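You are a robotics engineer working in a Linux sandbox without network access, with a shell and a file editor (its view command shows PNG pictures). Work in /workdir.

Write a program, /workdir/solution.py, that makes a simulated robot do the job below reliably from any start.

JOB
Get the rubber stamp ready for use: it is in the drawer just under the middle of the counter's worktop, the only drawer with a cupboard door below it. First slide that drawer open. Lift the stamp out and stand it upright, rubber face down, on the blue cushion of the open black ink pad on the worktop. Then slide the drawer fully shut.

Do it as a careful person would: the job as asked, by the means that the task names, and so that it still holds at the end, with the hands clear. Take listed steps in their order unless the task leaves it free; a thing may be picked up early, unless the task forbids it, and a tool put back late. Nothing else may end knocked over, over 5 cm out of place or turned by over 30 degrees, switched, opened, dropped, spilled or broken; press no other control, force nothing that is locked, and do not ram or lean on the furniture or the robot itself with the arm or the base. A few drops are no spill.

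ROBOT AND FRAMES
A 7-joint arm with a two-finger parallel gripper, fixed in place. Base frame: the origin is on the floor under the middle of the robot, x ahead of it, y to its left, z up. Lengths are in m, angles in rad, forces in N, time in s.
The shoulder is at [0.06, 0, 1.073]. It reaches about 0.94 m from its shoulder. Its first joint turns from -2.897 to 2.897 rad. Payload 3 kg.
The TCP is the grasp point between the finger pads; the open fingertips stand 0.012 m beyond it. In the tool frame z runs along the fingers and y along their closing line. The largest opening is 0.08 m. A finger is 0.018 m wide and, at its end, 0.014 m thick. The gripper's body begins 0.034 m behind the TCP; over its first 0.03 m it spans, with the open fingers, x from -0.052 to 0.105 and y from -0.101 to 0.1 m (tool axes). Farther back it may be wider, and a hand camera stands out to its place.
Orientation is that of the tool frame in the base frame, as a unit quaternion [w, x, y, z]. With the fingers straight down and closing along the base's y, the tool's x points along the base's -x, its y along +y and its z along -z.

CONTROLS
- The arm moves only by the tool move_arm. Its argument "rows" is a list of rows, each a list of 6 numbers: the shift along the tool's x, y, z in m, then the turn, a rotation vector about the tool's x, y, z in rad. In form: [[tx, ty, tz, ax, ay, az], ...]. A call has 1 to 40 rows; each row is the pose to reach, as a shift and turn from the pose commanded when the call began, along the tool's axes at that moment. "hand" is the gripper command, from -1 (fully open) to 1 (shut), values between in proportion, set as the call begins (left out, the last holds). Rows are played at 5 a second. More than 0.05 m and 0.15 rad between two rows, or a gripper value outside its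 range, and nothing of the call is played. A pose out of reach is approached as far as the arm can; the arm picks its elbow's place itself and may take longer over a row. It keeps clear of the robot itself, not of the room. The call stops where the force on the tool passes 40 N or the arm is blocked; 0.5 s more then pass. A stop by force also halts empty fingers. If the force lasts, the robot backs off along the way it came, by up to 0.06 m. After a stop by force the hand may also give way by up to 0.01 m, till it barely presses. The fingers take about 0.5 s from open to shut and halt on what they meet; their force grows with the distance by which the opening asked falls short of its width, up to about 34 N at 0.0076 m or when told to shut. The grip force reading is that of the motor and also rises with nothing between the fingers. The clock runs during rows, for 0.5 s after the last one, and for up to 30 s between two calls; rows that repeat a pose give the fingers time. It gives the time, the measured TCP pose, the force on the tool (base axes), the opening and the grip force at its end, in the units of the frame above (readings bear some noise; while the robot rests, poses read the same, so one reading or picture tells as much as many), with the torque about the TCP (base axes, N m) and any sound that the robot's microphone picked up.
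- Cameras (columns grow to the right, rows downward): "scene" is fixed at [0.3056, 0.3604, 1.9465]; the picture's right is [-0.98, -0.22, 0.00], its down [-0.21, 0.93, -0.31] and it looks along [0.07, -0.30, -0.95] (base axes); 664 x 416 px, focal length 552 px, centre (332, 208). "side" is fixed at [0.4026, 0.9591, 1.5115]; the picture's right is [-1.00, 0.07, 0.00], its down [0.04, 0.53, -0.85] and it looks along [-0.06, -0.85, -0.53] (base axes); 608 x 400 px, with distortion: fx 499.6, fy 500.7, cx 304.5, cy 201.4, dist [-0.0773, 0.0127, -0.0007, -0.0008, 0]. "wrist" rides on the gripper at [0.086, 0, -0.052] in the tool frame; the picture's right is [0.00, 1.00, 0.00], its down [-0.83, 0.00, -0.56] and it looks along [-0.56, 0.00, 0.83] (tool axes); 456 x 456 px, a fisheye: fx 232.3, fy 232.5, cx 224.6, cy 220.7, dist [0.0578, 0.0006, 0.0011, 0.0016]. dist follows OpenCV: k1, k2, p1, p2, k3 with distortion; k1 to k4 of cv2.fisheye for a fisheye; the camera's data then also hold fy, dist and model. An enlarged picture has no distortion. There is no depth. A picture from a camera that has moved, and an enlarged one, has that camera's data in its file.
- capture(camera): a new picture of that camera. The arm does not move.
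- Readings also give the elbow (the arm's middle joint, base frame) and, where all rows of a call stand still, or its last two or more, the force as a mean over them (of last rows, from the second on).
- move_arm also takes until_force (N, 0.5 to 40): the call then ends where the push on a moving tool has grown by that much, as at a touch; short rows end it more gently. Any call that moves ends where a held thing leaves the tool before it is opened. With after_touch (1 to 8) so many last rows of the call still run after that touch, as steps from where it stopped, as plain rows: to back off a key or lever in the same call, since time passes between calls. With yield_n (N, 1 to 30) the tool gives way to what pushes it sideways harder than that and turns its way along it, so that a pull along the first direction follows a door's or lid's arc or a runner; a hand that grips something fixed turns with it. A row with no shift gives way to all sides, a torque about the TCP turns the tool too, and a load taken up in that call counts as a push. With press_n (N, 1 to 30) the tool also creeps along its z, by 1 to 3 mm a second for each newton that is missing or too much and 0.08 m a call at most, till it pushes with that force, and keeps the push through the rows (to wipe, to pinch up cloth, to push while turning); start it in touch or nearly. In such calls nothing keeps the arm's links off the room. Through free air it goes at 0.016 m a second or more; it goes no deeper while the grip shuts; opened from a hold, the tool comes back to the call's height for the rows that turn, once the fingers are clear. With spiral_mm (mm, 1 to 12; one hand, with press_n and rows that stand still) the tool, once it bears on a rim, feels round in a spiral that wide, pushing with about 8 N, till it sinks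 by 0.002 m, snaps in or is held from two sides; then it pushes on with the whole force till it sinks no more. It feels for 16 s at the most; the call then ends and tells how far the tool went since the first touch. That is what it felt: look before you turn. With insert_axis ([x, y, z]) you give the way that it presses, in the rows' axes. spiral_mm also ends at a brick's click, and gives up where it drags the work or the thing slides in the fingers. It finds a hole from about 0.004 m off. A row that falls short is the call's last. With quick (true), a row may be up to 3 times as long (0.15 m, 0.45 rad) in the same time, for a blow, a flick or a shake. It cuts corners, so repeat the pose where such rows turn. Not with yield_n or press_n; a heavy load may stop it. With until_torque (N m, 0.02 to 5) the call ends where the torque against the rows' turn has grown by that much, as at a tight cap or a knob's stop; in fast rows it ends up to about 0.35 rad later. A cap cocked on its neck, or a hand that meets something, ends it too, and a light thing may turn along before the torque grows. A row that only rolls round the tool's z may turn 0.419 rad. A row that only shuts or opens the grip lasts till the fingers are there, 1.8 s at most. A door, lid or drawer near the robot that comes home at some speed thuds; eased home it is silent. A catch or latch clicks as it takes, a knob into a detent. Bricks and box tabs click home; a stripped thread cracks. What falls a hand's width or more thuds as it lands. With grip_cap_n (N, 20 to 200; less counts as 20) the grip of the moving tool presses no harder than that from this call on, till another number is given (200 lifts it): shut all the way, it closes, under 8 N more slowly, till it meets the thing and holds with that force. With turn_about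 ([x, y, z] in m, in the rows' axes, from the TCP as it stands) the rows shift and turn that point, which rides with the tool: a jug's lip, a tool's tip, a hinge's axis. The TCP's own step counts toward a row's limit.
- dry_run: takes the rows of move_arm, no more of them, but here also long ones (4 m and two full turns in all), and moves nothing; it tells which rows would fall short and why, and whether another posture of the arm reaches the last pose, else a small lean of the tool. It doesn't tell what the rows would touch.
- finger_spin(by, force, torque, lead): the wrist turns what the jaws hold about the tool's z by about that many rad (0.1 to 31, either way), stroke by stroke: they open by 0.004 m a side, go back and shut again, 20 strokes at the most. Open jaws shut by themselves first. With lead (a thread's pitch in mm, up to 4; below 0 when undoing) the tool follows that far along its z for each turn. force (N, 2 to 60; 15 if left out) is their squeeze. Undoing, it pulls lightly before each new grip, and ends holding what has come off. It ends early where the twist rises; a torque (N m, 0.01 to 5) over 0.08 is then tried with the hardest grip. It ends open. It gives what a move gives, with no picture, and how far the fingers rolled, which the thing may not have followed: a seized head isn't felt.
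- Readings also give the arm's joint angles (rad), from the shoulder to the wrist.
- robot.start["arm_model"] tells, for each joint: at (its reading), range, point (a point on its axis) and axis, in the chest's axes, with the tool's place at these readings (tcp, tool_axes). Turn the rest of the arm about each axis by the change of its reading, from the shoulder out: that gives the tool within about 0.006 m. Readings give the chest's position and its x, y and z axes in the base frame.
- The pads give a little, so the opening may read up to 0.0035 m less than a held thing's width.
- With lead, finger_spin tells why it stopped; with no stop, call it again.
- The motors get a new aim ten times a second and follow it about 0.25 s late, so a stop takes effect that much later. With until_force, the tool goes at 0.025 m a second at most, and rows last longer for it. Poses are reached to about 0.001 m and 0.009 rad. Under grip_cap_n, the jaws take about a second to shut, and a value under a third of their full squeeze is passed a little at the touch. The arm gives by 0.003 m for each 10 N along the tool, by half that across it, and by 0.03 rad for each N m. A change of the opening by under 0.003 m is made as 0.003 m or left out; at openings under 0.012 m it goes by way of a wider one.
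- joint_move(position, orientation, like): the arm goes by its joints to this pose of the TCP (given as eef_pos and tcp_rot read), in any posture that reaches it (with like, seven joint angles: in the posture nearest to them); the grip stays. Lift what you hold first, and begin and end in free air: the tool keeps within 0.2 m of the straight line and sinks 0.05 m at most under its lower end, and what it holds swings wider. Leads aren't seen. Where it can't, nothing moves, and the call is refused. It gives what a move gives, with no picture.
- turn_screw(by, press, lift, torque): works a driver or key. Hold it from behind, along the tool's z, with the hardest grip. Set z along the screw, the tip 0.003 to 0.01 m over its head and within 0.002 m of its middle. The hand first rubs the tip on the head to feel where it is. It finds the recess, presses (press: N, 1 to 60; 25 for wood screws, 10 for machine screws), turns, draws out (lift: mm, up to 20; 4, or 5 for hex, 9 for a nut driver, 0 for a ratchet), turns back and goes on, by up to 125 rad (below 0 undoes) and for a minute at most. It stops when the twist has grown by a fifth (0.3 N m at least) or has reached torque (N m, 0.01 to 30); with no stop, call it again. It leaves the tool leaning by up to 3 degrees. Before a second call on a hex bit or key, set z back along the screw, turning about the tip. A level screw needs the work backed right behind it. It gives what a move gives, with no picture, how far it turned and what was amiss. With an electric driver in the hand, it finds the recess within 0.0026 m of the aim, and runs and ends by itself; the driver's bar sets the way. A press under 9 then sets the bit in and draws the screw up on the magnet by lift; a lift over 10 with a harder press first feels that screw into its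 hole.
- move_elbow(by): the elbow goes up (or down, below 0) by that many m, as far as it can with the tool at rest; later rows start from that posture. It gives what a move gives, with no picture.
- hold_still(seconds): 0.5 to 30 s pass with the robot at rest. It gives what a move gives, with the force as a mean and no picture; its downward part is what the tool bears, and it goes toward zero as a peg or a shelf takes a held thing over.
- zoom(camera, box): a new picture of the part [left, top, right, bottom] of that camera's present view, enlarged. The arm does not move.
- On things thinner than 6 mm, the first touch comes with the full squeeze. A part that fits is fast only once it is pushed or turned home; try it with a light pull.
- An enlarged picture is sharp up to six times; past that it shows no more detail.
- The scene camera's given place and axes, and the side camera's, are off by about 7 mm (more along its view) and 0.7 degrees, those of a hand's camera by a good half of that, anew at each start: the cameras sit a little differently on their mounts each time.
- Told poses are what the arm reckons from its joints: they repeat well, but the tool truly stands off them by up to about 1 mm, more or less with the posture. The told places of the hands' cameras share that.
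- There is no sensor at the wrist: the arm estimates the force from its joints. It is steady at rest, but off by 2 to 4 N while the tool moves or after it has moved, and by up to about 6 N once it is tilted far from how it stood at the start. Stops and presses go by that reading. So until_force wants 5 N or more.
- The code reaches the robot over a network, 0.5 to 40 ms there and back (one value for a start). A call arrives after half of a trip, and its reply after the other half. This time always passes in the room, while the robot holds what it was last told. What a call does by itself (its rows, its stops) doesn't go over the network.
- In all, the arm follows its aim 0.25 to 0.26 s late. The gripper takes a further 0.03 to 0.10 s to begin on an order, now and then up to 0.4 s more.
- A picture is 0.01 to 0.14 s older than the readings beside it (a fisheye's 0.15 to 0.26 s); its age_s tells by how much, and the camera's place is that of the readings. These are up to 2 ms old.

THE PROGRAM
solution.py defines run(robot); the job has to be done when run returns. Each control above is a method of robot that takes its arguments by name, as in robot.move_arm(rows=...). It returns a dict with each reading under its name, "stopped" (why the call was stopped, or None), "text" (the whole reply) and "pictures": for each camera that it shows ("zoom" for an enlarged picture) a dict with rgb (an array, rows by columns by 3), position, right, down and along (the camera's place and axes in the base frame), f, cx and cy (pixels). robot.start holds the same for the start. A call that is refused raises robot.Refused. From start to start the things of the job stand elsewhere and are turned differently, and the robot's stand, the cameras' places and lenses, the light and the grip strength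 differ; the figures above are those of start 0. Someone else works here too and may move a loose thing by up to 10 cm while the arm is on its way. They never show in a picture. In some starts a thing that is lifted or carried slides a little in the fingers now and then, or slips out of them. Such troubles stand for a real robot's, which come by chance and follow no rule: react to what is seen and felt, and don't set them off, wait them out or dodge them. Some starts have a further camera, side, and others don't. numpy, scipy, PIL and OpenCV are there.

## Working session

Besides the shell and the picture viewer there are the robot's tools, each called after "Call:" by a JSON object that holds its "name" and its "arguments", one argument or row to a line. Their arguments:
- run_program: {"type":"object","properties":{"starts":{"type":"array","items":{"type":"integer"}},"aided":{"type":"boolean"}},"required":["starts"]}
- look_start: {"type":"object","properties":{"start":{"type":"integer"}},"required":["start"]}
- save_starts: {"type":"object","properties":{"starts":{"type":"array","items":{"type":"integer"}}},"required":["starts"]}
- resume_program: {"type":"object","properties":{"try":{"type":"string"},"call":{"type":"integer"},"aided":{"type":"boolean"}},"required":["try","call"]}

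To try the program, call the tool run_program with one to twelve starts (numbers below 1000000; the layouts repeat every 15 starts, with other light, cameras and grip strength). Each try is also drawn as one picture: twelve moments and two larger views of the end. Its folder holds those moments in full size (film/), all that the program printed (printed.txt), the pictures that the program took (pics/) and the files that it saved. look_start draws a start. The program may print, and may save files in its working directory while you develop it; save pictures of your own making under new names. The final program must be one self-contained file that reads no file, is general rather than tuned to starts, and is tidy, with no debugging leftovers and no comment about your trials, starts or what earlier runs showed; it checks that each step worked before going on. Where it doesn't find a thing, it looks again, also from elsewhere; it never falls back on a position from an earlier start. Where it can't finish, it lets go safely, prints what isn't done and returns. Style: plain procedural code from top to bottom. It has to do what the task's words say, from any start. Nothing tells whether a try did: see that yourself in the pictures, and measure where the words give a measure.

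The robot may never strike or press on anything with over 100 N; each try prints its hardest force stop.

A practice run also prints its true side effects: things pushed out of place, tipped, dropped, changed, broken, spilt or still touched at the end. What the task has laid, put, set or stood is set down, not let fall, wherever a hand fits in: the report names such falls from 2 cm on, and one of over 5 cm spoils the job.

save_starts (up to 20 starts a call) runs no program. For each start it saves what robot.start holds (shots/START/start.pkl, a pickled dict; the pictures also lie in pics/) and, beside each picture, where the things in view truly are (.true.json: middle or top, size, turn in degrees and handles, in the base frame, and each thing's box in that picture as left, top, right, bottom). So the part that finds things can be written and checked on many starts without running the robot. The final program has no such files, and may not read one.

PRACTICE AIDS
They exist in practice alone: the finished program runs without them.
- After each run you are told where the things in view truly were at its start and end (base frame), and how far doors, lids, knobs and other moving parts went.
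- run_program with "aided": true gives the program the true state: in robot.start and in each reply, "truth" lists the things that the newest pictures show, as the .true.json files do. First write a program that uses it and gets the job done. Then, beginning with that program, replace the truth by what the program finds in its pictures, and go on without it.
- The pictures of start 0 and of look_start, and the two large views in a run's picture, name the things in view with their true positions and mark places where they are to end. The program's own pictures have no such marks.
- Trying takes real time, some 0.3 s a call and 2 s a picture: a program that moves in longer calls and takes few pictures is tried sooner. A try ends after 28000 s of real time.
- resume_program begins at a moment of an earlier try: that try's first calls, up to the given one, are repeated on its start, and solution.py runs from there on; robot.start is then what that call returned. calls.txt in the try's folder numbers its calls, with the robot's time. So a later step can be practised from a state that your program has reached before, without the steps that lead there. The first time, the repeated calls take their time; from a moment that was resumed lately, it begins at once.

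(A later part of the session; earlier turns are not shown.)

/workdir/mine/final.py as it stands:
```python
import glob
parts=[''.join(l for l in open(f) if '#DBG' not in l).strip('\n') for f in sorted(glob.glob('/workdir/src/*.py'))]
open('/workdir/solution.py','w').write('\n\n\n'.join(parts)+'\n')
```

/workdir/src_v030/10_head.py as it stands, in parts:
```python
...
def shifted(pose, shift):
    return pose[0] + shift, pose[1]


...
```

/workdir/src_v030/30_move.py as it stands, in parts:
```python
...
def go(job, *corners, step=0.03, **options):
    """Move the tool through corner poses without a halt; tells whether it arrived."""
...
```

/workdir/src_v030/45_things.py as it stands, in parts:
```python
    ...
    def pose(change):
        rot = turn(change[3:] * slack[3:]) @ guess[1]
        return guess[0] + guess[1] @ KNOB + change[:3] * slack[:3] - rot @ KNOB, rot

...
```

Call:
{"name": "run_program", "arguments": {
  "starts": [518,519,520,521,522,523,524],
  "aided": false
}}

```text
start 518: the program ran to its end; ended at 137 s after 64 calls; force stops 0; side effects: none; picture: runs/034_start518/film.png
truly, at the start (base frame, m): left counter cupboard drawer middle [0.826, 0.448, 0.779], slid to 0.0 (shut 0.0, open 0.475); ink pad top [0.866, 0.205, 0.924], turned 71.0 degrees
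truly, at the end (base frame, m): left counter cupboard drawer middle [0.826, 0.448, 0.779], slid to 0.0001 (shut 0.0, open 0.475); rubber stamp middle [0.868, 0.206, 0.963], turned -109.0 degrees; ink pad top [0.867, 0.206, 0.924], turned 71.0 degrees; kitchen scale tare button middle [0.692, 0.345, 0.929], slid to -0.0 (shut 0.0, open 0.002); kitchen scale middle [0.778, 0.4, 0.919], turned -90.0 degrees; scoop middle [0.728, 0.73, 0.931], turned -90.0 degrees; ink pad middle [0.833, 0.217, 0.918], turned 71.0 degrees
truly, parts that move: left counter cupboard drawer slides from 0 (shut) to 475 (open) mm: 0 at the start, 0 to 446.2 on the way, 0.1 at the end; kitchen scale tare button slides from 0 (shut) to 2 (open) mm: -0 at the start, -0 to -0 on the way, -0 at the end; left counter cupboard door turns from 0 (shut) to 94 (open) degrees: 0 at the start, 0 to 0 on the way, 0 at the end
The stamp stands on the cushion and the drawer is shut.

start 519: the program ran to its end; ended at 181 s after 93 calls; force stops 0; side effects: none; picture: runs/034_start519/film.png
truly, at the start (base frame, m): left counter cupboard drawer middle [0.55, 0.759, 0.779], slid to 0.0 (shut 0.0, open 0.475); ink pad top [0.672, 0.421, 0.924], turned 174.0 degrees
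truly, at the end (base frame, m): left counter cupboard drawer middle [0.55, 0.759, 0.779], slid to -0.0 (shut 0.0, open 0.475); rubber stamp middle [0.671, 0.419, 0.963], turned -5.0 degrees; ink pad top [0.672, 0.421, 0.924], turned 174.0 degrees; kitchen scale tare button middle [0.528, 0.592, 0.929], slid to -0.0 (shut 0.0, open 0.002); kitchen scale middle [0.55, 0.692, 0.919], turned -45.0 degrees; scoop middle [0.281, 0.89, 0.931], turned -45.0 degrees; ink pad middle [0.669, 0.385, 0.918], turned 174.0 degrees
truly, parts that move: left counter cupboard drawer slides from 0 (shut) to 475 (open) mm: 0 at the start, 0 to 446.1 on the way, -0 at the end; kitchen scale tare button slides from 0 (shut) to 2 (open) mm: -0 at the start, -0 to -0 on the way, -0 at the end; left counter cupboard door turns from 0 (shut) to 94 (open) degrees: 0 at the start, 0 to 0 on the way, 0 at the end
The stamp stands on the cushion and the drawer is shut.

start 520: the program ran to its end; ended at 145 s after 65 calls; force stops 0; side effects: none; picture: runs/034_start520/film.png
truly, at the start (base frame, m): left counter cupboard drawer middle [0.776, 0.497, 0.779], slid to 0.0 (shut 0.0, open 0.475); ink pad top [0.718, 0.07, 0.924], turned 153.0 degrees
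truly, at the end (base frame, m): left counter cupboard drawer middle [0.776, 0.497, 0.779], slid to -0.0 (shut 0.0, open 0.475); rubber stamp middle [0.719, 0.07, 0.963], turned -27.0 degrees; ink pad top [0.718, 0.07, 0.924], turned 153.0 degrees; kitchen scale tare button middle [0.642, 0.395, 0.929], slid to -0.0 (shut 0.0, open 0.002); kitchen scale middle [0.728, 0.45, 0.919], turned -90.0 degrees; scoop middle [0.678, 0.78, 0.931], turned -90.0 degrees
truly, parts that move: left counter cupboard drawer slides from 0 (shut) to 475 (open) mm: 0 at the start, 0 to 463.1 on the way, -0 at the end; kitchen scale tare button slides from 0 (shut) to 2 (open) mm: -0 at the start, -0 to -0 on the way, -0 at the end; left counter cupboard door turns from 0 (shut) to 94 (open) degrees: 0 at the start, 0 to 0 on the way, 0 at the end; cash box key turns from 0 (shut) to 90 (open) degrees: 0 at the start, 0 to 0 on the way, 0 at the end; cash box lid turns from 0 (shut) to 105 (open) degrees: -0 at the start, -0 to -0 on the way, -0 at the end
The stamp stands on the cushion and the drawer is shut.

start 521: the program ran to its end; ended at 164 s after 84 calls; force stops 0; side effects: none; picture: runs/034_start521/film.png
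truly, at the start (base frame, m): left counter cupboard drawer middle [0.726, 0.447, 0.779], slid to 0.0 (shut 0.0, open 0.475); ink pad top [0.686, 0.162, 0.924], turned 145.0 degrees; kitchen scale tare button middle [0.592, 0.345, 0.929], slid to -0.0 (shut 0.0, open 0.002)
truly, at the end (base frame, m): left counter cupboard drawer middle [0.726, 0.447, 0.779], slid to 0.0001 (shut 0.0, open 0.475); rubber stamp middle [0.686, 0.162, 0.963], turned -34.0 degrees; ink pad top [0.686, 0.162, 0.924], turned 145.0 degrees; kitchen scale tare button middle [0.592, 0.345, 0.929], slid to -0.0 (shut 0.0, open 0.002); kitchen scale middle [0.678, 0.4, 0.919], turned -90.0 degrees; scoop middle [0.628, 0.73, 0.931], turned -90.0 degrees; ink pad middle [0.666, 0.132, 0.918], turned 145.0 degrees
truly, parts that move: left counter cupboard drawer slides from 0 (shut) to 475 (open) mm: 0 at the start, 0 to 352.2 on the way, 0.1 at the end; kitchen scale tare button slides from 0 (shut) to 2 (open) mm: -0 at the start, -0 to -0 on the way, -0 at the end; left counter cupboard door turns from 0 (shut) to 94 (open) degrees: 0 at the start, 0 to 0 on the way, 0 at the end; cash box key turns from 0 (shut) to 90 (open) degrees: 0 at the start, 0 to 0 on the way, 0 at the end
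The stamp stands on the cushion and the drawer is shut.

start 522: the program ran to its end; ended at 662 s after 255 calls; force stops 0; side effects: none; picture: runs/034_start522/film.png
truly, at the start (base frame, m): left counter cupboard drawer middle [0.676, 0.597, 0.779], slid to 0.0 (shut 0.0, open 0.475); ink pad top [0.838, 0.219, 0.924], turned 172.0 degrees
truly, at the end (base frame, m): left counter cupboard drawer middle [0.675, 0.597, 0.779], slid to 0.0007 (shut 0.0, open 0.475); rubber stamp middle [0.84, 0.218, 0.963], turned -9.0 degrees; ink pad top [0.838, 0.219, 0.924], turned 172.0 degrees; kitchen scale tare button middle [0.542, 0.495, 0.929], slid to -0.0 (shut 0.0, open 0.002); kitchen scale middle [0.628, 0.55, 0.919], turned -90.0 degrees; scoop middle [0.578, 0.88, 0.931], turned -90.0 degrees
truly, parts that move: left counter cupboard drawer slides from 0 (shut) to 475 (open) mm: 0 at the start, 0 to 447.4 on the way, 0.7 at the end; kitchen scale tare button slides from 0 (shut) to 2 (open) mm: -0 at the start, -0 to -0 on the way, -0 at the end; left counter cupboard door turns from 0 (shut) to 94 (open) degrees: 0 at the start, 0 to 0 on the way, 0 at the end; cash box key turns from 0 (shut) to 90 (open) degrees: 0 at the start, 0 to 0 on the way, 0 at the end; cash box lid turns from 0 (shut) to 105 (open) degrees: -0 at the start, -0 to -0 on the way, -0 at the end
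Trying again: stopped in row 4: the held thing left the tool; the commanded pose is now the measured one
Trying again: the hand met something on its way to the stamp
Trying again: stopped in row 1: the held thing left the tool; the commanded pose is now the measured one
Trying again: stopped in row 5: the held thing left the tool; the commanded pose is now the measured one
Trying again: stopped in row 3: the held thing left the tool; the commanded pose is now the measured one
The stamp stands on the cushion and the drawer is shut.

start 523: the program ran to its end; ended at 148 s after 74 calls; force stops 0; side effects: none; picture: runs/034_start523/film.png
truly, at the start (base frame, m): left counter cupboard drawer middle [0.479, 0.83, 0.779], slid to 0.0 (shut 0.0, open 0.475); ink pad top [0.643, 0.587, 0.924], turned 61.0 degrees; coin middle [0.798, 0.303, 0.911], turned -35.0 degrees
truly, at the end (base frame, m): left counter cupboard drawer middle [0.479, 0.83, 0.779], slid to 0.0001 (shut 0.0, open 0.475); rubber stamp middle [0.641, 0.587, 0.963], turned -117.0 degrees; ink pad top [0.644, 0.587, 0.924], turned 61.0 degrees; kitchen scale tare button middle [0.457, 0.663, 0.929], slid to -0.0 (shut 0.0, open 0.002); kitchen scale middle [0.479, 0.762, 0.919], turned -45.0 degrees; scoop middle [0.211, 0.96, 0.931], turned -45.0 degrees; ink pad middle [0.612, 0.605, 0.918], turned 61.0 degrees
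truly, parts that move: left counter cupboard drawer slides from 0 (shut) to 475 (open) mm: 0 at the start, 0 to 443.4 on the way, 0.1 at the end; kitchen scale tare button slides from 0 (shut) to 2 (open) mm: -0 at the start, -0 to -0 on the way, -0 at the end; left counter cupboard door turns from 0 (shut) to 94 (open) degrees: 0 at the start, 0 to 0 on the way, 0 at the end; cash box key turns from 0 (shut) to 90 (open) degrees: 0 at the start, 0 to 0 on the way, 0 at the end
The stamp stands on the cushion and the drawer is shut.

start 524: the program ran to its end; ended at 133 s after 63 calls; force stops 0; side effects: none; picture: runs/034_start524/film.png
truly, at the start (base frame, m): left counter cupboard drawer middle [0.726, 0.547, 0.779], slid to 0.0 (shut 0.0, open 0.475); ink pad top [0.572, 0.307, 0.924], turned 153.0 degrees
truly, at the end (base frame, m): left counter cupboard drawer middle [0.726, 0.547, 0.779], slid to -0.0 (shut 0.0, open 0.475); rubber stamp middle [0.57, 0.305, 0.963], turned -27.0 degrees; ink pad top [0.572, 0.307, 0.924], turned 153.0 degrees; kitchen scale tare button middle [0.592, 0.445, 0.929], slid to -0.0 (shut 0.0, open 0.002); kitchen scale middle [0.678, 0.5, 0.919], turned -90.0 degrees; ink pad middle [0.556, 0.275, 0.918], turned 153.0 degrees; scoop middle [0.628, 0.83, 0.931], turned -90.0 degrees
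truly, parts that move: left counter cupboard drawer slides from 0 (shut) to 475 (open) mm: 0 at the start, 0 to 462.7 on the way, -0 at the end; kitchen scale tare button slides from 0 (shut) to 2 (open) mm: -0 at the start, -0 to -0 on the way, -0 at the end; left counter cupboard door turns from 0 (shut) to 94 (open) degrees: 0 at the start, 0 to 0 on the way, 0 at the end
The stamp stands on the cushion and the drawer is shut.
```

View /workdir/runs/033_start515/film.png

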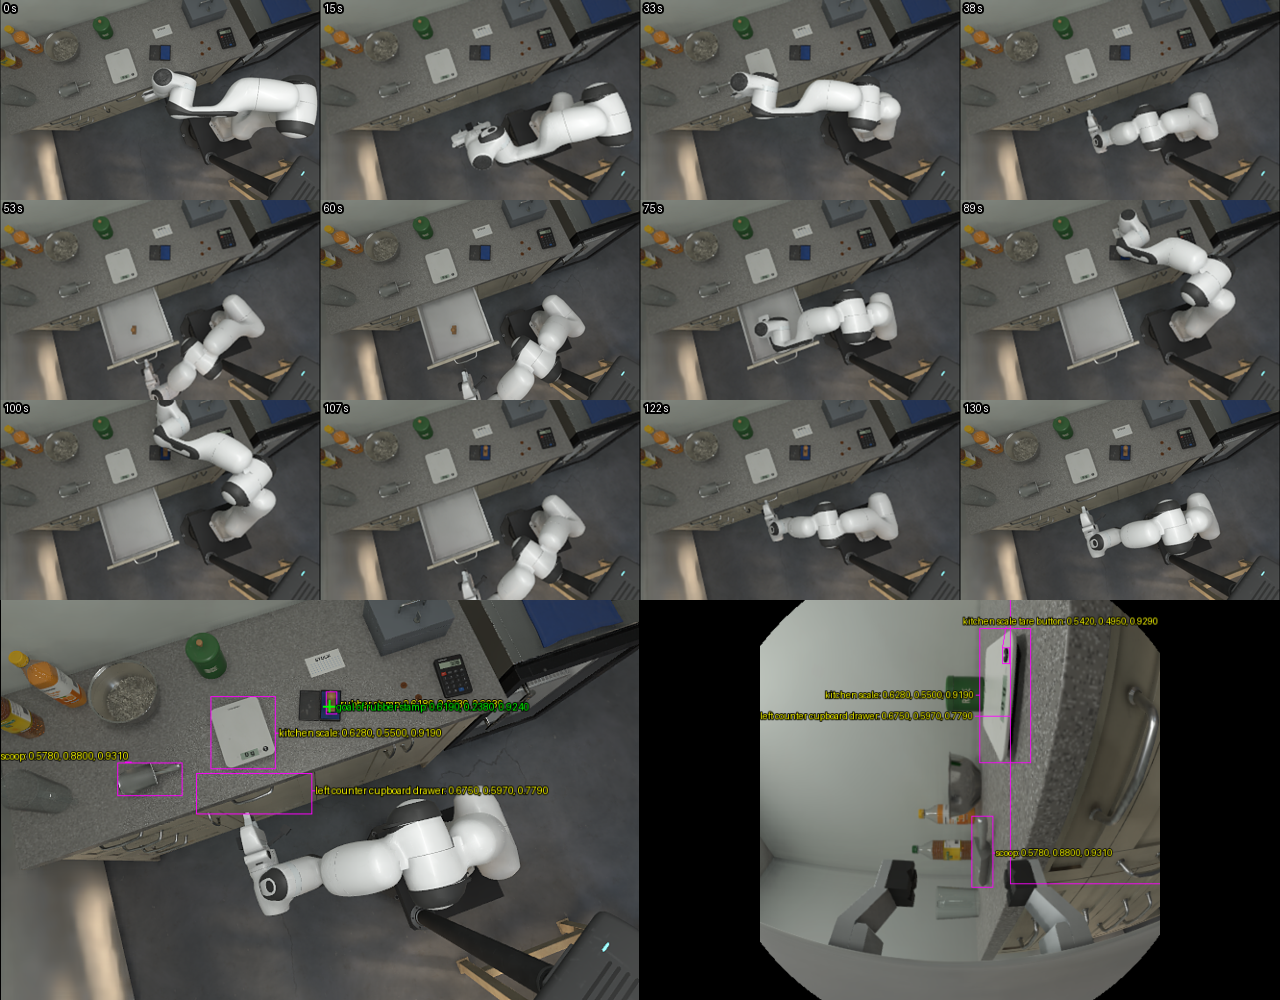

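```bash
cd /workdir && tail -n 14 runs/033_start515/calls.txt | cut -c1-260; ls runs/033_start515; for s in 510 511 512 513 514 515 516 517; do echo $s; cat runs/033_start$s/printed.txt; done
```

```text
45 100.3 s move_arm
46 101.4 s joint_move
47 103.1 s joint_move
48 104.9 s joint_move
49 106.7 s joint_move
50 108.7 s move_arm
51 110.6 s move_arm
52 112.3 s move_arm
53 113.6 s move_arm
54 121.9 s move_arm
55 124.5 s move_arm
56 126.2 s move_arm
57 127.5 s move_arm
58 129.6 s move_arm
calls.txt
film
film.png
pics
printed.txt
solution.py
510
The stamp stands on the cushion and the drawer is shut.
511
The stamp stands on the cushion and the drawer is shut.
512
The stamp stands on the cushion and the drawer is shut.
513
The stamp stands on the cushion and the drawer is shut.
514
The stamp stands on the cushion and the drawer is shut.
515
The stamp stands on the cushion and the drawer is shut.
516
The stamp stands on the cushion and the drawer is shut.
517
The stamp stands on the cushion and the drawer is shut.
```

View /workdir/runs/034_start522/film.png

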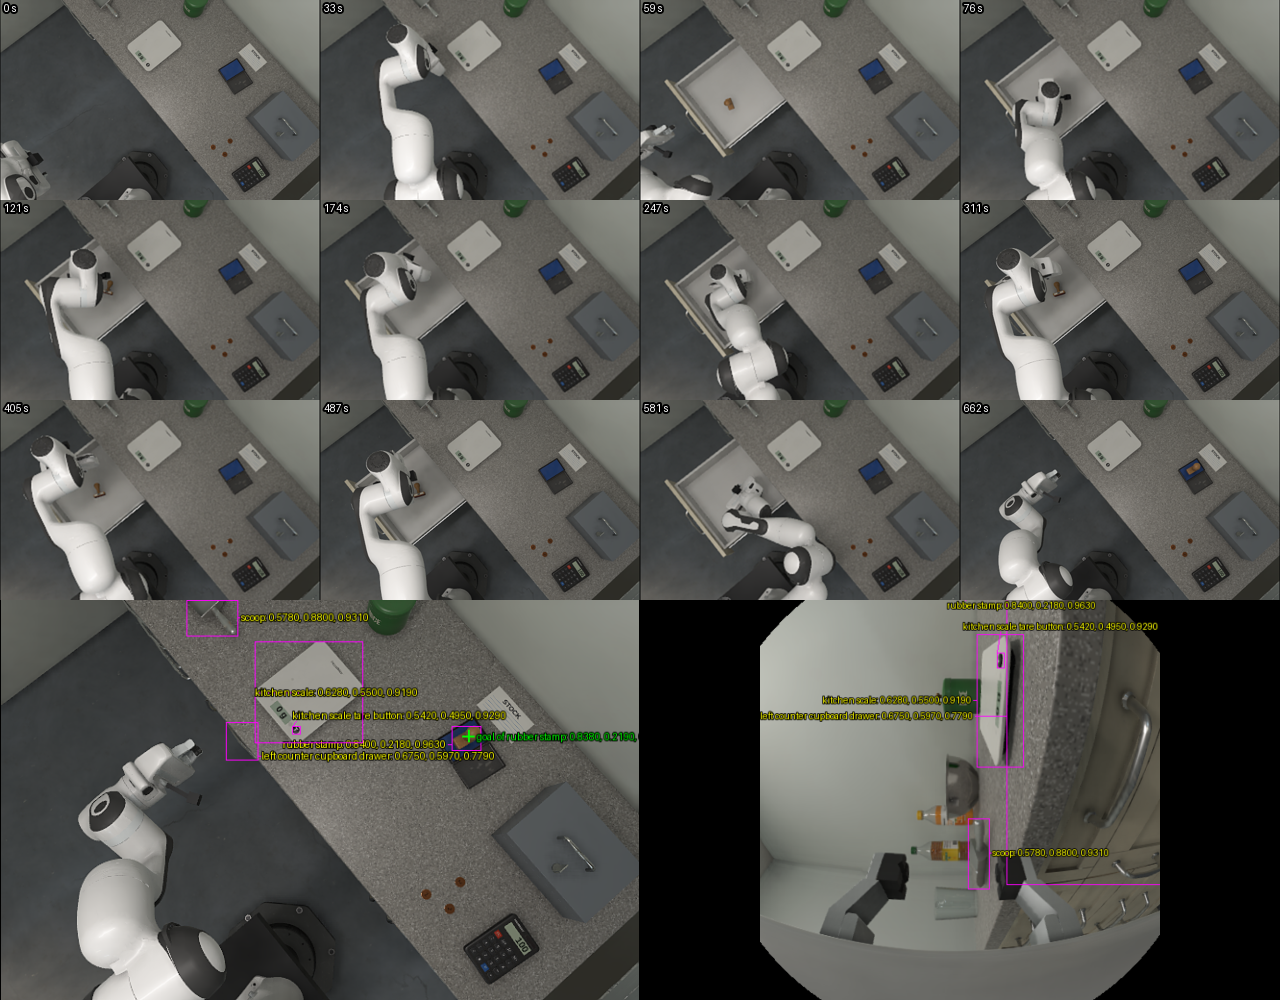

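```bash
cd /workdir && cp solution.py mine/solution_final_c.py && cp -r src src_v034 && md5sum solution.py && for s in 518 519 520 521 522 523 524; do echo $s; cat runs/034_start$s/printed.txt; done; tail -n 9 runs/034_start522/calls.txt; grep -rl "click" runs/*/printed.txt | tail -n 3; grep -n "def press_home" -A 26 src/*.py | cut -c1-170
```

```text
5bf486c749652421a4f1643b867708e2  solution.py
518
The stamp stands on the cushion and the drawer is shut.
519
The stamp stands on the cushion and the drawer is shut.
520
The stamp stands on the cushion and the drawer is shut.
521
The stamp stands on the cushion and the drawer is shut.
522
Trying again: stopped in row 4: the held thing left the tool; the commanded pose is now the measured one
Trying again: the hand met something on its way to the stamp
Trying again: stopped in row 1: the held thing left the tool; the commanded pose is now the measured one
Trying again: stopped in row 5: the held thing left the tool; the commanded pose is now the measured one
Trying again: stopped in row 3: the held thing left the tool; the commanded pose is now the measured one
The stamp stands on the cushion and the drawer is shut.
523
The stamp stands on the cushion and the drawer is shut.
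524
The stamp stands on the cushion and the drawer is shut.
247 640.5 s move_arm
248 641.7 s move_arm
249 643.4 s move_arm
250 644.9 s move_arm
251 653.3 s move_arm
252 655.6 s move_arm
253 656.9 s move_arm
254 659.0 s move_arm
255 661.7 s move_arm
src/60_drawer.py:117:def press_home(job, force):
src/60_drawer.py-118-    """Push the held drawer in till it bears with that force; tells whether it is shut."""
src/60_drawer.py-119-    start = job.pose[0]
src/60_drawer.py-120-    go(job, shifted(job.pose, (max(job.opening, 0) + 0.01) * job.axes[:, 0]), step=0.0015, until_force=force)
src/60_drawer.py-121-    job.opening -= (job.pose[0] - start) @ job.axes[:, 0]
src/60_drawer.py-122-    log("shut", job.opening)  #DBG
src/60_drawer.py-123-    return job.clicked or job.opening < 0.0005
src/60_drawer.py-124-
src/60_drawer.py-125-
src/60_drawer.py-126-def shut_drawer(job):
src/60_drawer.py-127-    first, second = job.yaws
src/60_drawer.py-128-    job.clicked = False
src/60_drawer.py-129-    set_jaws(job, 0.045)
src/60_drawer.py-130-    swing_to(job, job.handle_posture)
src/60_drawer.py-131-    reach(job, *way_off_handle(job, job.opening, second)[::-1])
src/60_drawer.py-132-    if second != first:
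src/60_drawer.py-133-        bring_drawer_to(job, REGRIP_AT, second)
src/60_drawer.py-134-    bring_drawer_to(job, 0.015, first)
src/60_drawer.py-135-    if not (press_home(job, 12) or press_home(job, 25) or job.opening < 0.004):
src/60_drawer.py-136-        raise Setback("the drawer doesn't go fully home")
src/60_drawer.py-137-    leave_handle(job, first)
```

```bash
cd /workdir && cat > solution.py <<'EOF'
def run(robot):
    print(robot.start["text"][:900])
EOF
```

```text
(no output)
```

Call:
{"name": "resume_program", "arguments": {
  "try": "033_start515",
  "call": 55
}}

```text
start 515: the program ran to its end; ended at 124 s after 0 calls; force stops 0; side effects: counter u2 drawer1 is still touched; picture: runs/035_start515/film.png
truly, at the start (base frame, m): left counter cupboard drawer middle [0.676, 0.597, 0.779], slid to 0.0 (shut 0.0, open 0.475); ink pad top [0.619, 0.238, 0.924], turned -22.0 degrees; kitchen scale tare button middle [0.542, 0.495, 0.929], slid to -0.0 (shut 0.0, open 0.002); ink pad middle [0.632, 0.272, 0.918], turned -22.0 degrees; kitchen scale middle [0.628, 0.55, 0.919], turned -90.0 degrees
truly, at the end (base frame, m): left counter cupboard drawer middle [0.675, 0.597, 0.779], slid to 0.001 (shut 0.0, open 0.475); rubber stamp middle [0.618, 0.238, 0.963], turned -21.0 degrees; ink pad top [0.619, 0.238, 0.924], turned -22.0 degrees; kitchen scale tare button middle [0.542, 0.495, 0.929], slid to -0.0 (shut 0.0, open 0.002); kitchen scale middle [0.628, 0.55, 0.919], turned -90.0 degrees; scoop middle [0.578, 0.88, 0.931], turned -90.0 degrees; left counter cupboard door middle [0.477, 0.598, 0.438], turned to 0.0 degrees (shut 0.0, open 94.0); ink pad middle [0.632, 0.272, 0.918], turned -22.0 degrees
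truly, parts that move: left counter cupboard drawer slides from 0 (shut) to 475 (open) mm: 0 at the start, 0 to 448.8 on the way, 1 at the end; kitchen scale tare button slides from 0 (shut) to 2 (open) mm: -0 at the start, -0 to -0 on the way, -0 at the end; left counter cupboard door turns from 0 (shut) to 94 (open) degrees: 0 at the start, 0 to 0 on the way, 0 at the end; cash box key turns from 0 (shut) to 90 (open) degrees: 0 at the start, 0 to 0 on the way, 0 at the end; cash box lid turns from 0 (shut) to 105 (open) degrees: -0 at the start, -0 to -0 on the way, -0 at the end
time_s: 124.5
eef_pos: [0.428, 0.6082, 0.7958]
tcp_rot: [0.497, -0.496, 0.504, -0.503]
contact_force: [2.6, 1.8, 0.2]
moment: [0.27, 0.33, -0.02]
finger_gap: 0.0113
grasp_force: 24.5
joint angles: [1.396, 1.068, -0.129, 1.524, -1.705, 1.36, 1.045]
elbow: [0.125, 0.31, 1.153]
joints allow a turn about the tool's z of: [1.047, -4.538]
chest position: [0.0002, 0.0002, 1.073]
chest axes: [[1.0, 0.0, -0.0002], [0.0, 1.0, -0.0002], [0.0002, 0.0002, 1.0]]
heard: click
stopped in row 10: the force on the tool changed by as much as was asked; the commanded pose now lies on the row's line, as far along as the tool got
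```

Call:
{"name": "resume_program", "arguments": {
  "try": "033_start515",
  "call": 56
}}

```text
start 515: the program ran to its end; ended at 126 s after 0 calls; force stops 0; side effects: none; picture: runs/036_start515/film.png
truly, at the start (base frame, m): left counter cupboard drawer middle [0.676, 0.597, 0.779], slid to 0.0 (shut 0.0, open 0.475); ink pad top [0.619, 0.238, 0.924], turned -22.0 degrees; kitchen scale tare button middle [0.542, 0.495, 0.929], slid to -0.0 (shut 0.0, open 0.002); ink pad middle [0.632, 0.272, 0.918], turned -22.0 degrees; kitchen scale middle [0.628, 0.55, 0.919], turned -90.0 degrees
truly, at the end (base frame, m): left counter cupboard drawer middle [0.675, 0.597, 0.779], slid to 0.0009 (shut 0.0, open 0.475); rubber stamp middle [0.618, 0.238, 0.963], turned -21.0 degrees; ink pad top [0.619, 0.238, 0.924], turned -22.0 degrees; kitchen scale tare button middle [0.542, 0.495, 0.929], slid to -0.0 (shut 0.0, open 0.002); kitchen scale middle [0.628, 0.55, 0.919], turned -90.0 degrees; scoop middle [0.578, 0.88, 0.931], turned -90.0 degrees; left counter cupboard door middle [0.477, 0.598, 0.438], turned to 0.0 degrees (shut 0.0, open 94.0); ink pad middle [0.632, 0.272, 0.918], turned -22.0 degrees
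truly, parts that move: left counter cupboard drawer slides from 0 (shut) to 475 (open) mm: 0 at the start, 0 to 1 on the way, 0.9 at the end; kitchen scale tare button slides from 0 (shut) to 2 (open) mm: -0 at the start, -0 to -0 on the way, -0 at the end; left counter cupboard door turns from 0 (shut) to 94 (open) degrees: 0 at the start, 0 to 0 on the way, 0 at the end
time_s: 126.2
eef_pos: [0.4282, 0.6081, 0.7957]
tcp_rot: [0.497, -0.496, 0.504, -0.503]
contact_force: [-2.3, -1.7, 0.2]
mean force: [-2.18, -1.7, 0.18]
moment: [0.31, 0.25, -0.04]
finger_gap: 0.0452
grasp_force: 0.0
joint angles: [1.396, 1.07, -0.129, 1.522, -1.705, 1.36, 1.045]
elbow: [0.125, 0.31, 1.153]
joints allow a turn about the tool's z of: [1.047, -4.538]
chest position: [-0.0, -0.0, 1.073]
chest axes: [[1.0, 0.0, 0.0], [0.0, 1.0, 0.0], [0.0, 0.0, 1.0]]
```

Call:
{"name": "resume_program", "arguments": {
  "try": "033_start515",
  "call": 54
}}

```text
start 515: the program ran to its end; ended at 122 s after 0 calls; force stops 0; side effects: counter u2 drawer1 is still touched; picture: runs/037_start515/film.png
truly, at the start (base frame, m): left counter cupboard drawer middle [0.676, 0.597, 0.779], slid to 0.0 (shut 0.0, open 0.475); ink pad top [0.619, 0.238, 0.924], turned -22.0 degrees; kitchen scale tare button middle [0.542, 0.495, 0.929], slid to -0.0 (shut 0.0, open 0.002); ink pad middle [0.632, 0.272, 0.918], turned -22.0 degrees; kitchen scale middle [0.628, 0.55, 0.919], turned -90.0 degrees
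truly, at the end (base frame, m): left counter cupboard drawer middle [0.657, 0.597, 0.779], slid to 0.0193 (shut 0.0, open 0.475); rubber stamp middle [0.618, 0.238, 0.963], turned -21.0 degrees; ink pad top [0.619, 0.238, 0.924], turned -22.0 degrees; kitchen scale tare button middle [0.542, 0.495, 0.929], slid to -0.0 (shut 0.0, open 0.002); kitchen scale middle [0.628, 0.55, 0.919], turned -90.0 degrees; scoop middle [0.578, 0.88, 0.931], turned -90.0 degrees; left counter cupboard door middle [0.477, 0.598, 0.438], turned to 0.0 degrees (shut 0.0, open 94.0); ink pad middle [0.632, 0.272, 0.918], turned -22.0 degrees
truly, parts that move: left counter cupboard drawer slides from 0 (shut) to 475 (open) mm: 0 at the start, 0 to 448.8 on the way, 19.3 at the end; kitchen scale tare button slides from 0 (shut) to 2 (open) mm: -0 at the start, -0 to -0 on the way, -0 at the end; left counter cupboard door turns from 0 (shut) to 94 (open) degrees: 0 at the start, 0 to 0 on the way, 0 at the end; cash box key turns from 0 (shut) to 90 (open) degrees: 0 at the start, 0 to 0 on the way, 0 at the end; cash box lid turns from 0 (shut) to 105 (open) degrees: -0 at the start, -0 to -0 on the way, -0 at the end
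time_s: 121.9
eef_pos: [0.4097, 0.6082, 0.7957]
tcp_rot: [0.497, -0.497, 0.504, -0.502]
contact_force: [-5.7, 3.9, 0.1]
moment: [0.0, 0.03, -0.08]
finger_gap: 0.0113
grasp_force: 24.5
joint angles: [1.417, 1.054, -0.117, 1.548, -1.691, 1.381, 1.052]
elbow: [0.118, 0.31, 1.158]
joints allow a turn about the tool's z of: [1.047, -4.538]
chest position: [-0.0001, 0.0001, 1.073]
chest axes: [[1.0, 0.0, 0.0001], [0.0, 1.0, -0.0001], [-0.0001, 0.0001, 1.0]]
```

```bash
cd /workdir && cp mine/solution_final_c.py solution.py && md5sum solution.py
```

```text
5bf486c749652421a4f1643b867708e2  solution.py
```

```bash
cd /workdir && cat > solution.py <<'EOF'
import numpy as np
def run(robot):
    r = robot.move_arm(rows=[[0, 0, 0.0015 * k] + [0, 0, 0] for k in range(1, 8)], until_force=12)
    print(r["eef_pos"], r["contact_force"], r["stopped"])
    r = robot.move_arm(rows=[[0.0] * 6] * 3, hand=-0.125)
    print(r["eef_pos"], r["contact_force"], r["stopped"])
EOF
```

```text
(no output)
```

Call:
{"name": "resume_program", "arguments": {
  "try": "033_start515",
  "call": 55
}}

```text
start 515: the program ran to its end; ended at 128 s after 2 calls; force stops 0; side effects: none; picture: runs/038_start515/film.png
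truly, at the start (base frame, m): left counter cupboard drawer middle [0.676, 0.597, 0.779], slid to 0.0 (shut 0.0, open 0.475); ink pad top [0.619, 0.238, 0.924], turned -22.0 degrees; kitchen scale tare button middle [0.542, 0.495, 0.929], slid to -0.0 (shut 0.0, open 0.002); ink pad middle [0.632, 0.272, 0.918], turned -22.0 degrees; kitchen scale middle [0.628, 0.55, 0.919], turned -90.0 degrees
truly, at the end (base frame, m): left counter cupboard drawer middle [0.676, 0.597, 0.779], slid to -0.0 (shut 0.0, open 0.475); rubber stamp middle [0.618, 0.238, 0.963], turned -21.0 degrees; ink pad top [0.619, 0.238, 0.924], turned -22.0 degrees; kitchen scale tare button middle [0.542, 0.495, 0.929], slid to -0.0 (shut 0.0, open 0.002); kitchen scale middle [0.628, 0.55, 0.919], turned -90.0 degrees; scoop middle [0.578, 0.88, 0.931], turned -90.0 degrees; left counter cupboard door middle [0.477, 0.598, 0.438], turned to 0.0 degrees (shut 0.0, open 94.0); ink pad middle [0.632, 0.272, 0.918], turned -22.0 degrees
truly, parts that move: left counter cupboard drawer slides from 0 (shut) to 475 (open) mm: 0 at the start, 0 to 1 on the way, -0 at the end; kitchen scale tare button slides from 0 (shut) to 2 (open) mm: -0 at the start, -0 to -0 on the way, -0 at the end; left counter cupboard door turns from 0 (shut) to 94 (open) degrees: 0 at the start, 0 to 0 on the way, 0 at the end
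[0.4292, 0.6082, 0.796] [-2.8, -1.2, 0.2] stopped in row 7: the force on the tool changed by as much as was asked; the commanded pose now lies on the row's line, as far along as the tool got
[0.4292, 0.6082, 0.7959] [-2.1, -1.6, 0.1] None
```

```bash
cd /workdir && cp mine/solution_final_c.py solution.py && md5sum solution.py
```

```text
5bf486c749652421a4f1643b867708e2  solution.py
```

```bash
cd /workdir && python3 - <<'EOF'
exec(open('/workdir/mine/ed.py').read())
import inspect
print(open('/workdir/mine/ed.py').read())
f='/workdir/src/60_drawer.py'
s=open(f).read()
old='''    """Push the held drawer in till it bears with that force; tells whether it is shut."""
    start = job.pose[0]
    go(job, shifted(job.pose, (max(job.opening, 0) + 0.01) * job.axes[:, 0]), step=0.0015, until_force=force)
    job.opening -= (job.pose[0] - start) @ job.axes[:, 0]
'''
new='''    """Push the held drawer into its catch, then onto its stop, with that force; tells whether it is shut."""
    for _ in range(2):
        start = job.pose[0]
        go(job, shifted(job.pose, (max(job.opening, 0) + 0.01) * job.axes[:, 0]), step=0.0015, until_force=force)
        job.opening -= (job.pose[0] - start) @ job.axes[:, 0]
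'''
assert s.count(old)==1
open(f,'w').write(s.replace(old,new))
EOF
python3 mine/final.py && python3 -m py_compile solution.py && diff mine/solution_final_c.py solution.py; awk 'length>120' solution.py | wc -l; grep -nE 'truth|DBG|TEST|INJECT|log\("|open\(' solution.py; cp solution.py mine/solution_final_d.py; md5sum solution.py
```

```text
def sub(f,a,b,n=1):
    f='/workdir/src/'+f; s=open(f).read(); assert s.count(a)>=1,(f,a); open(f,'w').write(s.replace(a,b) if n==0 else s.replace(a,b,n))
def between(f,a,b,new):
    f='/workdir/src/'+f; s=open(f).read(); i=s.index(a); j=s.index(b,i+1) if b else len(s); open(f,'w').write(s[:i]+new+s[j:])

937,940c937,941
<     """Push the held drawer in till it bears with that force; tells whether it is shut."""
<     start = job.pose[0]
<     go(job, shifted(job.pose, (max(job.opening, 0) + 0.01) * job.axes[:, 0]), step=0.0015, until_force=force)
<     job.opening -= (job.pose[0] - start) @ job.axes[:, 0]
---
>     """Push the held drawer into its catch, then onto its stop, with that force; tells whether it is shut."""
>     for _ in range(2):
>         start = job.pose[0]
>         go(job, shifted(job.pose, (max(job.opening, 0) + 0.01) * job.axes[:, 0]), step=0.0015, until_force=force)
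>         job.opening -= (job.pose[0] - start) @ job.axes[:, 0]
0
1652684fd3a22bc6783db0fe735afb89  solution.py
```

Call:
{"name": "run_program", "arguments": {
  "starts": [7215,7216,7217,7218,7219,7220,7221,7222],
  "aided": false
}}

```text
start 7215: the program ran to its end; ended at 140 s after 62 calls; force stops 0; side effects: none; picture: runs/039_start7215/film.png
truly, at the start (base frame, m): left counter cupboard drawer middle [0.876, 0.298, 0.779], slid to 0.0 (shut 0.0, open 0.475); ink pad top [0.737, -0.052, 0.924], turned -41.0 degrees; kitchen scale tare button middle [0.742, 0.195, 0.929], slid to -0.0 (shut 0.0, open 0.002); kitchen scale middle [0.828, 0.25, 0.919], turned -90.0 degrees; ink pad middle [0.761, -0.025, 0.918], turned -41.0 degrees
truly, at the end (base frame, m): left counter cupboard drawer middle [0.876, 0.298, 0.779], slid to -0.0 (shut 0.0, open 0.475); rubber stamp middle [0.735, -0.051, 0.963], turned 138.0 degrees; ink pad top [0.737, -0.052, 0.924], turned -41.0 degrees; kitchen scale tare button middle [0.742, 0.195, 0.929], slid to -0.0 (shut 0.0, open 0.002); kitchen scale middle [0.828, 0.25, 0.919], turned -90.0 degrees; scoop middle [0.778, 0.58, 0.931], turned -90.0 degrees; ink pad middle [0.761, -0.025, 0.918], turned -41.0 degrees
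truly, parts that move: left counter cupboard drawer slides from 0 (shut) to 475 (open) mm: 0 at the start, 0 to 462.8 on the way, -0 at the end; kitchen scale tare button slides from 0 (shut) to 2 (open) mm: -0 at the start, -0 to -0 on the way, -0 at the end; left counter cupboard door turns from 0 (shut) to 94 (open) degrees: 0 at the start, 0 to 0 on the way, 0 at the end; cash box key turns from 0 (shut) to 90 (open) degrees: 0 at the start, 0 to 0 on the way, 0 at the end
The stamp stands on the cushion and the drawer is shut.

start 7216: the program ran to its end; ended at 138 s after 63 calls; force stops 0; side effects: none; picture: runs/039_start7216/film.png
truly, at the start (base frame, m): left counter cupboard drawer middle [0.9, -0.126, 0.779], slid to 0.0 (shut 0.0, open 0.475); ink pad top [0.606, -0.173, 0.924], turned -138.0 degrees; ink pad middle [0.63, -0.2, 0.918], turned -138.0 degrees; kitchen scale tare button middle [0.733, -0.104, 0.929], slid to -0.0 (shut 0.0, open 0.002)
truly, at the end (base frame, m): left counter cupboard drawer middle [0.9, -0.126, 0.779], slid to -0.0 (shut 0.0, open 0.475); rubber stamp middle [0.604, -0.173, 0.963], turned 42.0 degrees; ink pad top [0.606, -0.173, 0.924], turned -138.0 degrees; kitchen scale tare button middle [0.733, -0.104, 0.929], slid to -0.0 (shut 0.0, open 0.002); kitchen scale middle [0.833, -0.126, 0.919], turned -135.0 degrees; ink pad middle [0.63, -0.2, 0.918], turned -138.0 degrees; scoop middle [1.031, 0.143, 0.931], turned -135.0 degrees
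truly, parts that move: left counter cupboard drawer slides from 0 (shut) to 475 (open) mm: 0 at the start, 0 to 462.3 on the way, -0 at the end; kitchen scale tare button slides from 0 (shut) to 2 (open) mm: -0 at the start, -0 to -0 on the way, -0 at the end; left counter cupboard door turns from 0 (shut) to 94 (open) degrees: 0 at the start, 0 to 0 on the way, 0 at the end
The stamp stands on the cushion and the drawer is shut.

start 7217: the program ran to its end; ended at 138 s after 61 calls; force stops 0; side effects: none; picture: runs/039_start7217/film.png
truly, at the start (base frame, m): left counter cupboard drawer middle [0.726, 0.547, 0.779], slid to 0.0 (shut 0.0, open 0.475); ink pad top [0.736, 0.194, 0.924], turned -141.0 degrees; coin middle [0.578, -0.05, 0.911], turned -80.0 degrees; coin middle [0.598, -0.11, 0.911], turned -130.0 degrees; coin middle [0.658, -0.08, 0.911], turned 180.0 degrees; ink pad middle [0.759, 0.166, 0.918], turned -141.0 degrees; kitchen scale tare button middle [0.592, 0.445, 0.929], slid to -0.0 (shut 0.0, open 0.002)
truly, at the end (base frame, m): left counter cupboard drawer middle [0.726, 0.547, 0.779], slid to 0.0 (shut 0.0, open 0.475); rubber stamp middle [0.738, 0.195, 0.963], turned -141.0 degrees; ink pad top [0.737, 0.194, 0.924], turned -141.0 degrees; kitchen scale tare button middle [0.592, 0.445, 0.929], slid to -0.0 (shut 0.0, open 0.002); kitchen scale middle [0.678, 0.5, 0.919], turned -90.0 degrees; scoop middle [0.628, 0.83, 0.931], turned -90.0 degrees
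truly, parts that move: left counter cupboard drawer slides from 0 (shut) to 475 (open) mm: 0 at the start, 0 to 462.4 on the way, 0 at the end; kitchen scale tare button slides from 0 (shut) to 2 (open) mm: -0 at the start, -0 to -0 on the way, -0 at the end; left counter cupboard door turns from 0 (shut) to 94 (open) degrees: 0 at the start, 0 to 0 on the way, 0 at the end; cash box key turns from 0 (shut) to 90 (open) degrees: 0 at the start, 0 to 0 on the way, 0 at the end; cash box lid turns from 0 (shut) to 105 (open) degrees: -0 at the start, -0 to -0 on the way, -0 at the end
The stamp stands on the cushion and the drawer is shut.

start 7218: the program ran to its end; ended at 173 s after 83 calls; force stops 0; side effects: none; picture: runs/039_start7218/film.png
truly, at the start (base frame, m): left counter cupboard drawer middle [0.826, 0.448, 0.779], slid to 0.0 (shut 0.0, open 0.475); ink pad top [0.754, 0.004, 0.924], turned -179.0 degrees
truly, at the end (base frame, m): left counter cupboard drawer middle [0.826, 0.448, 0.779], slid to -0.0 (shut 0.0, open 0.475); rubber stamp middle [0.754, 0.005, 0.963], turned -180.0 degrees; ink pad top [0.754, 0.004, 0.924], turned -179.0 degrees; kitchen scale tare button middle [0.692, 0.345, 0.929], slid to -0.0 (shut 0.0, open 0.002); kitchen scale middle [0.778, 0.4, 0.919], turned -90.0 degrees; scoop middle [0.728, 0.73, 0.931], turned -90.0 degrees
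truly, parts that move: left counter cupboard drawer slides from 0 (shut) to 475 (open) mm: 0 at the start, 0 to 450.1 on the way, -0 at the end; kitchen scale tare button slides from 0 (shut) to 2 (open) mm: -0 at the start, -0 to -0 on the way, -0 at the end; left counter cupboard door turns from 0 (shut) to 94 (open) degrees: 0 at the start, 0 to 0 on the way, 0 at the end; cash box key turns from 0 (shut) to 90 (open) degrees: 0 at the start, 0 to 0 on the way, 0 at the end; cash box lid turns from 0 (shut) to 105 (open) degrees: -0 at the start, -0 to -0 on the way, -0 at the end
The stamp stands on the cushion and the drawer is shut.

start 7219: the program ran to its end; ended at 139 s after 64 calls; force stops 0; side effects: none; picture: runs/039_start7219/film.png
truly, at the start (base frame, m): left counter cupboard drawer middle [0.498, -0.726, 0.779], slid to 0.0 (shut 0.0, open 0.475); ink pad top [0.009, -0.626, 0.924], turned -76.0 degrees; kitchen scale tare button middle [0.395, -0.592, 0.929], slid to -0.0 (shut 0.0, open 0.002)
truly, at the end (base frame, m): left counter cupboard drawer middle [0.498, -0.726, 0.779], slid to 0.0 (shut 0.0, open 0.475); rubber stamp middle [0.009, -0.627, 0.963], turned -76.0 degrees; ink pad top [0.009, -0.626, 0.924], turned -76.0 degrees; kitchen scale tare button middle [0.395, -0.592, 0.929], slid to -0.0 (shut 0.0, open 0.002); kitchen scale middle [0.45, -0.678, 0.919], turned 180.0 degrees; scoop middle [0.78, -0.628, 0.931], turned 180.0 degrees
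truly, parts that move: left counter cupboard drawer slides from 0 (shut) to 475 (open) mm: 0 at the start, 0 to 463.2 on the way, 0 at the end; kitchen scale tare button slides from 0 (shut) to 2 (open) mm: -0 at the start, -0 to -0 on the way, -0 at the end; left counter cupboard door turns from 0 (shut) to 94 (open) degrees: 0 at the start, 0 to 0 on the way, 0 at the end; cash box key turns from 0 (shut) to 90 (open) degrees: 0 at the start, 0 to 0 on the way, 0 at the end; cash box lid turns from 0 (shut) to 105 (open) degrees: -0 at the start, -0 to -0 on the way, -0 at the end
The stamp stands on the cushion and the drawer is shut.

start 7220: the program ran to its end; ended at 132 s after 61 calls; force stops 0; side effects: none; picture: runs/039_start7220/film.png
truly, at the start (base frame, m): left counter cupboard drawer middle [0.676, 0.597, 0.779], slid to 0.0 (shut 0.0, open 0.475); ink pad top [0.619, 0.238, 0.924], turned -22.0 degrees
truly, at the end (base frame, m): left counter cupboard drawer middle [0.676, 0.597, 0.779], slid to 0.0 (shut 0.0, open 0.475); rubber stamp middle [0.618, 0.238, 0.963], turned -21.0 degrees; ink pad top [0.619, 0.238, 0.924], turned -22.0 degrees; kitchen scale tare button middle [0.542, 0.495, 0.929], slid to -0.0 (shut 0.0, open 0.002); kitchen scale middle [0.628, 0.55, 0.919], turned -90.0 degrees; scoop middle [0.578, 0.88, 0.931], turned -90.0 degrees
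truly, parts that move: left counter cupboard drawer slides from 0 (shut) to 475 (open) mm: 0 at the start, 0 to 449.7 on the way, 0 at the end; kitchen scale tare button slides from 0 (shut) to 2 (open) mm: -0 at the start, -0 to -0 on the way, -0 at the end; left counter cupboard door turns from 0 (shut) to 94 (open) degrees: 0 at the start, 0 to 0 on the way, 0 at the end; cash box key turns from 0 (shut) to 90 (open) degrees: 0 at the start, 0 to 0 on the way, 0 at the end; cash box lid turns from 0 (shut) to 105 (open) degrees: -0 at the start, -0 to -0 on the way, -0 at the end
The stamp stands on the cushion and the drawer is shut.

start 7221: the program ran to its end; ended at 288 s after 136 calls; force stops 0; side effects: none; picture: runs/039_start7221/film.png
truly, at the start (base frame, m): left counter cupboard drawer middle [0.876, 0.298, 0.779], slid to 0.0 (shut 0.0, open 0.475); ink pad top [0.688, -0.177, 0.924], turned -52.0 degrees; kitchen scale tare button middle [0.742, 0.195, 0.929], slid to -0.0 (shut 0.0, open 0.002); kitchen scale middle [0.828, 0.25, 0.919], turned -90.0 degrees
truly, at the end (base frame, m): left counter cupboard drawer middle [0.876, 0.298, 0.779], slid to -0.0 (shut 0.0, open 0.475); rubber stamp middle [0.686, -0.176, 0.963], turned 127.0 degrees; ink pad top [0.688, -0.177, 0.924], turned -53.0 degrees; kitchen scale tare button middle [0.742, 0.195, 0.929], slid to -0.0 (shut 0.0, open 0.002); kitchen scale middle [0.828, 0.25, 0.919], turned -90.0 degrees; scoop middle [0.778, 0.58, 0.931], turned -90.0 degrees
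truly, parts that move: left counter cupboard drawer slides from 0 (shut) to 475 (open) mm: 0 at the start, 0 to 462.8 on the way, -0 at the end; kitchen scale tare button slides from 0 (shut) to 2 (open) mm: -0 at the start, -0 to -0 on the way, -0 at the end; left counter cupboard door turns from 0 (shut) to 94 (open) degrees: 0 at the start, 0 to 0 on the way, 0 at the end; cash box key turns from 0 (shut) to 90 (open) degrees: 0 at the start, 0 to 0 on the way, 0 at the end; cash box lid turns from 0 (shut) to 105 (open) degrees: -0 at the start, -0 to -0 on the way, -0 at the end
Trying again: stopped in row 11: the held thing left the tool; the commanded pose is now the measured one
Trying again: the stamp isn't under the hand
The stamp stands on the cushion and the drawer is shut.

start 7222: the program ran to its end; ended at 1131 s after 502 calls; force stops 0; side effects: none; picture: runs/039_start7222/film.png
truly, at the start (base frame, m): left counter cupboard drawer middle [0.776, 0.548, 0.779], slid to 0.0 (shut 0.0, open 0.475); ink pad top [0.944, 0.091, 0.924], turned -8.0 degrees
truly, at the end (base frame, m): left counter cupboard drawer middle [0.776, 0.548, 0.779], slid to -0.0 (shut 0.0, open 0.475); rubber stamp middle [0.947, 0.091, 0.963], turned -8.0 degrees; ink pad top [0.944, 0.091, 0.924], turned -8.0 degrees; kitchen scale tare button middle [0.642, 0.445, 0.929], slid to -0.0 (shut 0.0, open 0.002); kitchen scale middle [0.728, 0.5, 0.919], turned -90.0 degrees; scoop middle [0.678, 0.83, 0.931], turned -90.0 degrees
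truly, parts that move: left counter cupboard drawer slides from 0 (shut) to 475 (open) mm: 0 at the start, 0 to 461.8 on the way, -0 at the end; kitchen scale tare button slides from 0 (shut) to 2 (open) mm: -0 at the start, -0 to -0 on the way, -0 at the end; left counter cupboard door turns from 0 (shut) to 94 (open) degrees: 0 at the start, 0 to 0 on the way, 0 at the end; cash box key turns from 0 (shut) to 90 (open) degrees: 0 at the start, 0 to 0 on the way, 0 at the end; cash box lid turns from 0 (shut) to 105 (open) degrees: -0 at the start, -0 to -0 on the way, -0 at the end; middle counter cupboard door turns from 0 (shut) to 94 (open) degrees: 0 at the start, 0 to 0 on the way, 0 at the end
Trying again: stopped in row 16: the held thing left the tool; the commanded pose is now the measured one
Trying again: stopped in row 1: the held thing left the tool; the commanded pose is now the measured one
Trying again: stopped in row 15: the held thing left the tool; the commanded pose is now the measured one
Trying again: stopped in row 35: the held thing left the tool; the commanded pose is now the measured one
Trying again: stopped in row 3: the held thing left the tool; the commanded pose is now the measured one
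Trying again: stopped in row 13: the held thing left the tool; the commanded pose is now the measured one
Trying again: stopped in row 5: the held thing left the tool; the commanded pose is now the measured one
Trying again: stopped in row 11: the held thing left the tool; the commanded pose is now the measured one
Trying again: stopped in row 1: the held thing left the tool; the commanded pose is now the measured one
Trying again: stopped in row 38: the held thing left the tool; the commanded pose is now the measured one
Trying again: stopped in row 6: the held thing left the tool; the commanded pose is now the measured one
Trying again: stopped in row 25: the held thing left the tool; the commanded pose is now the measured one
The stamp stands on the cushion and the drawer is shut.
```

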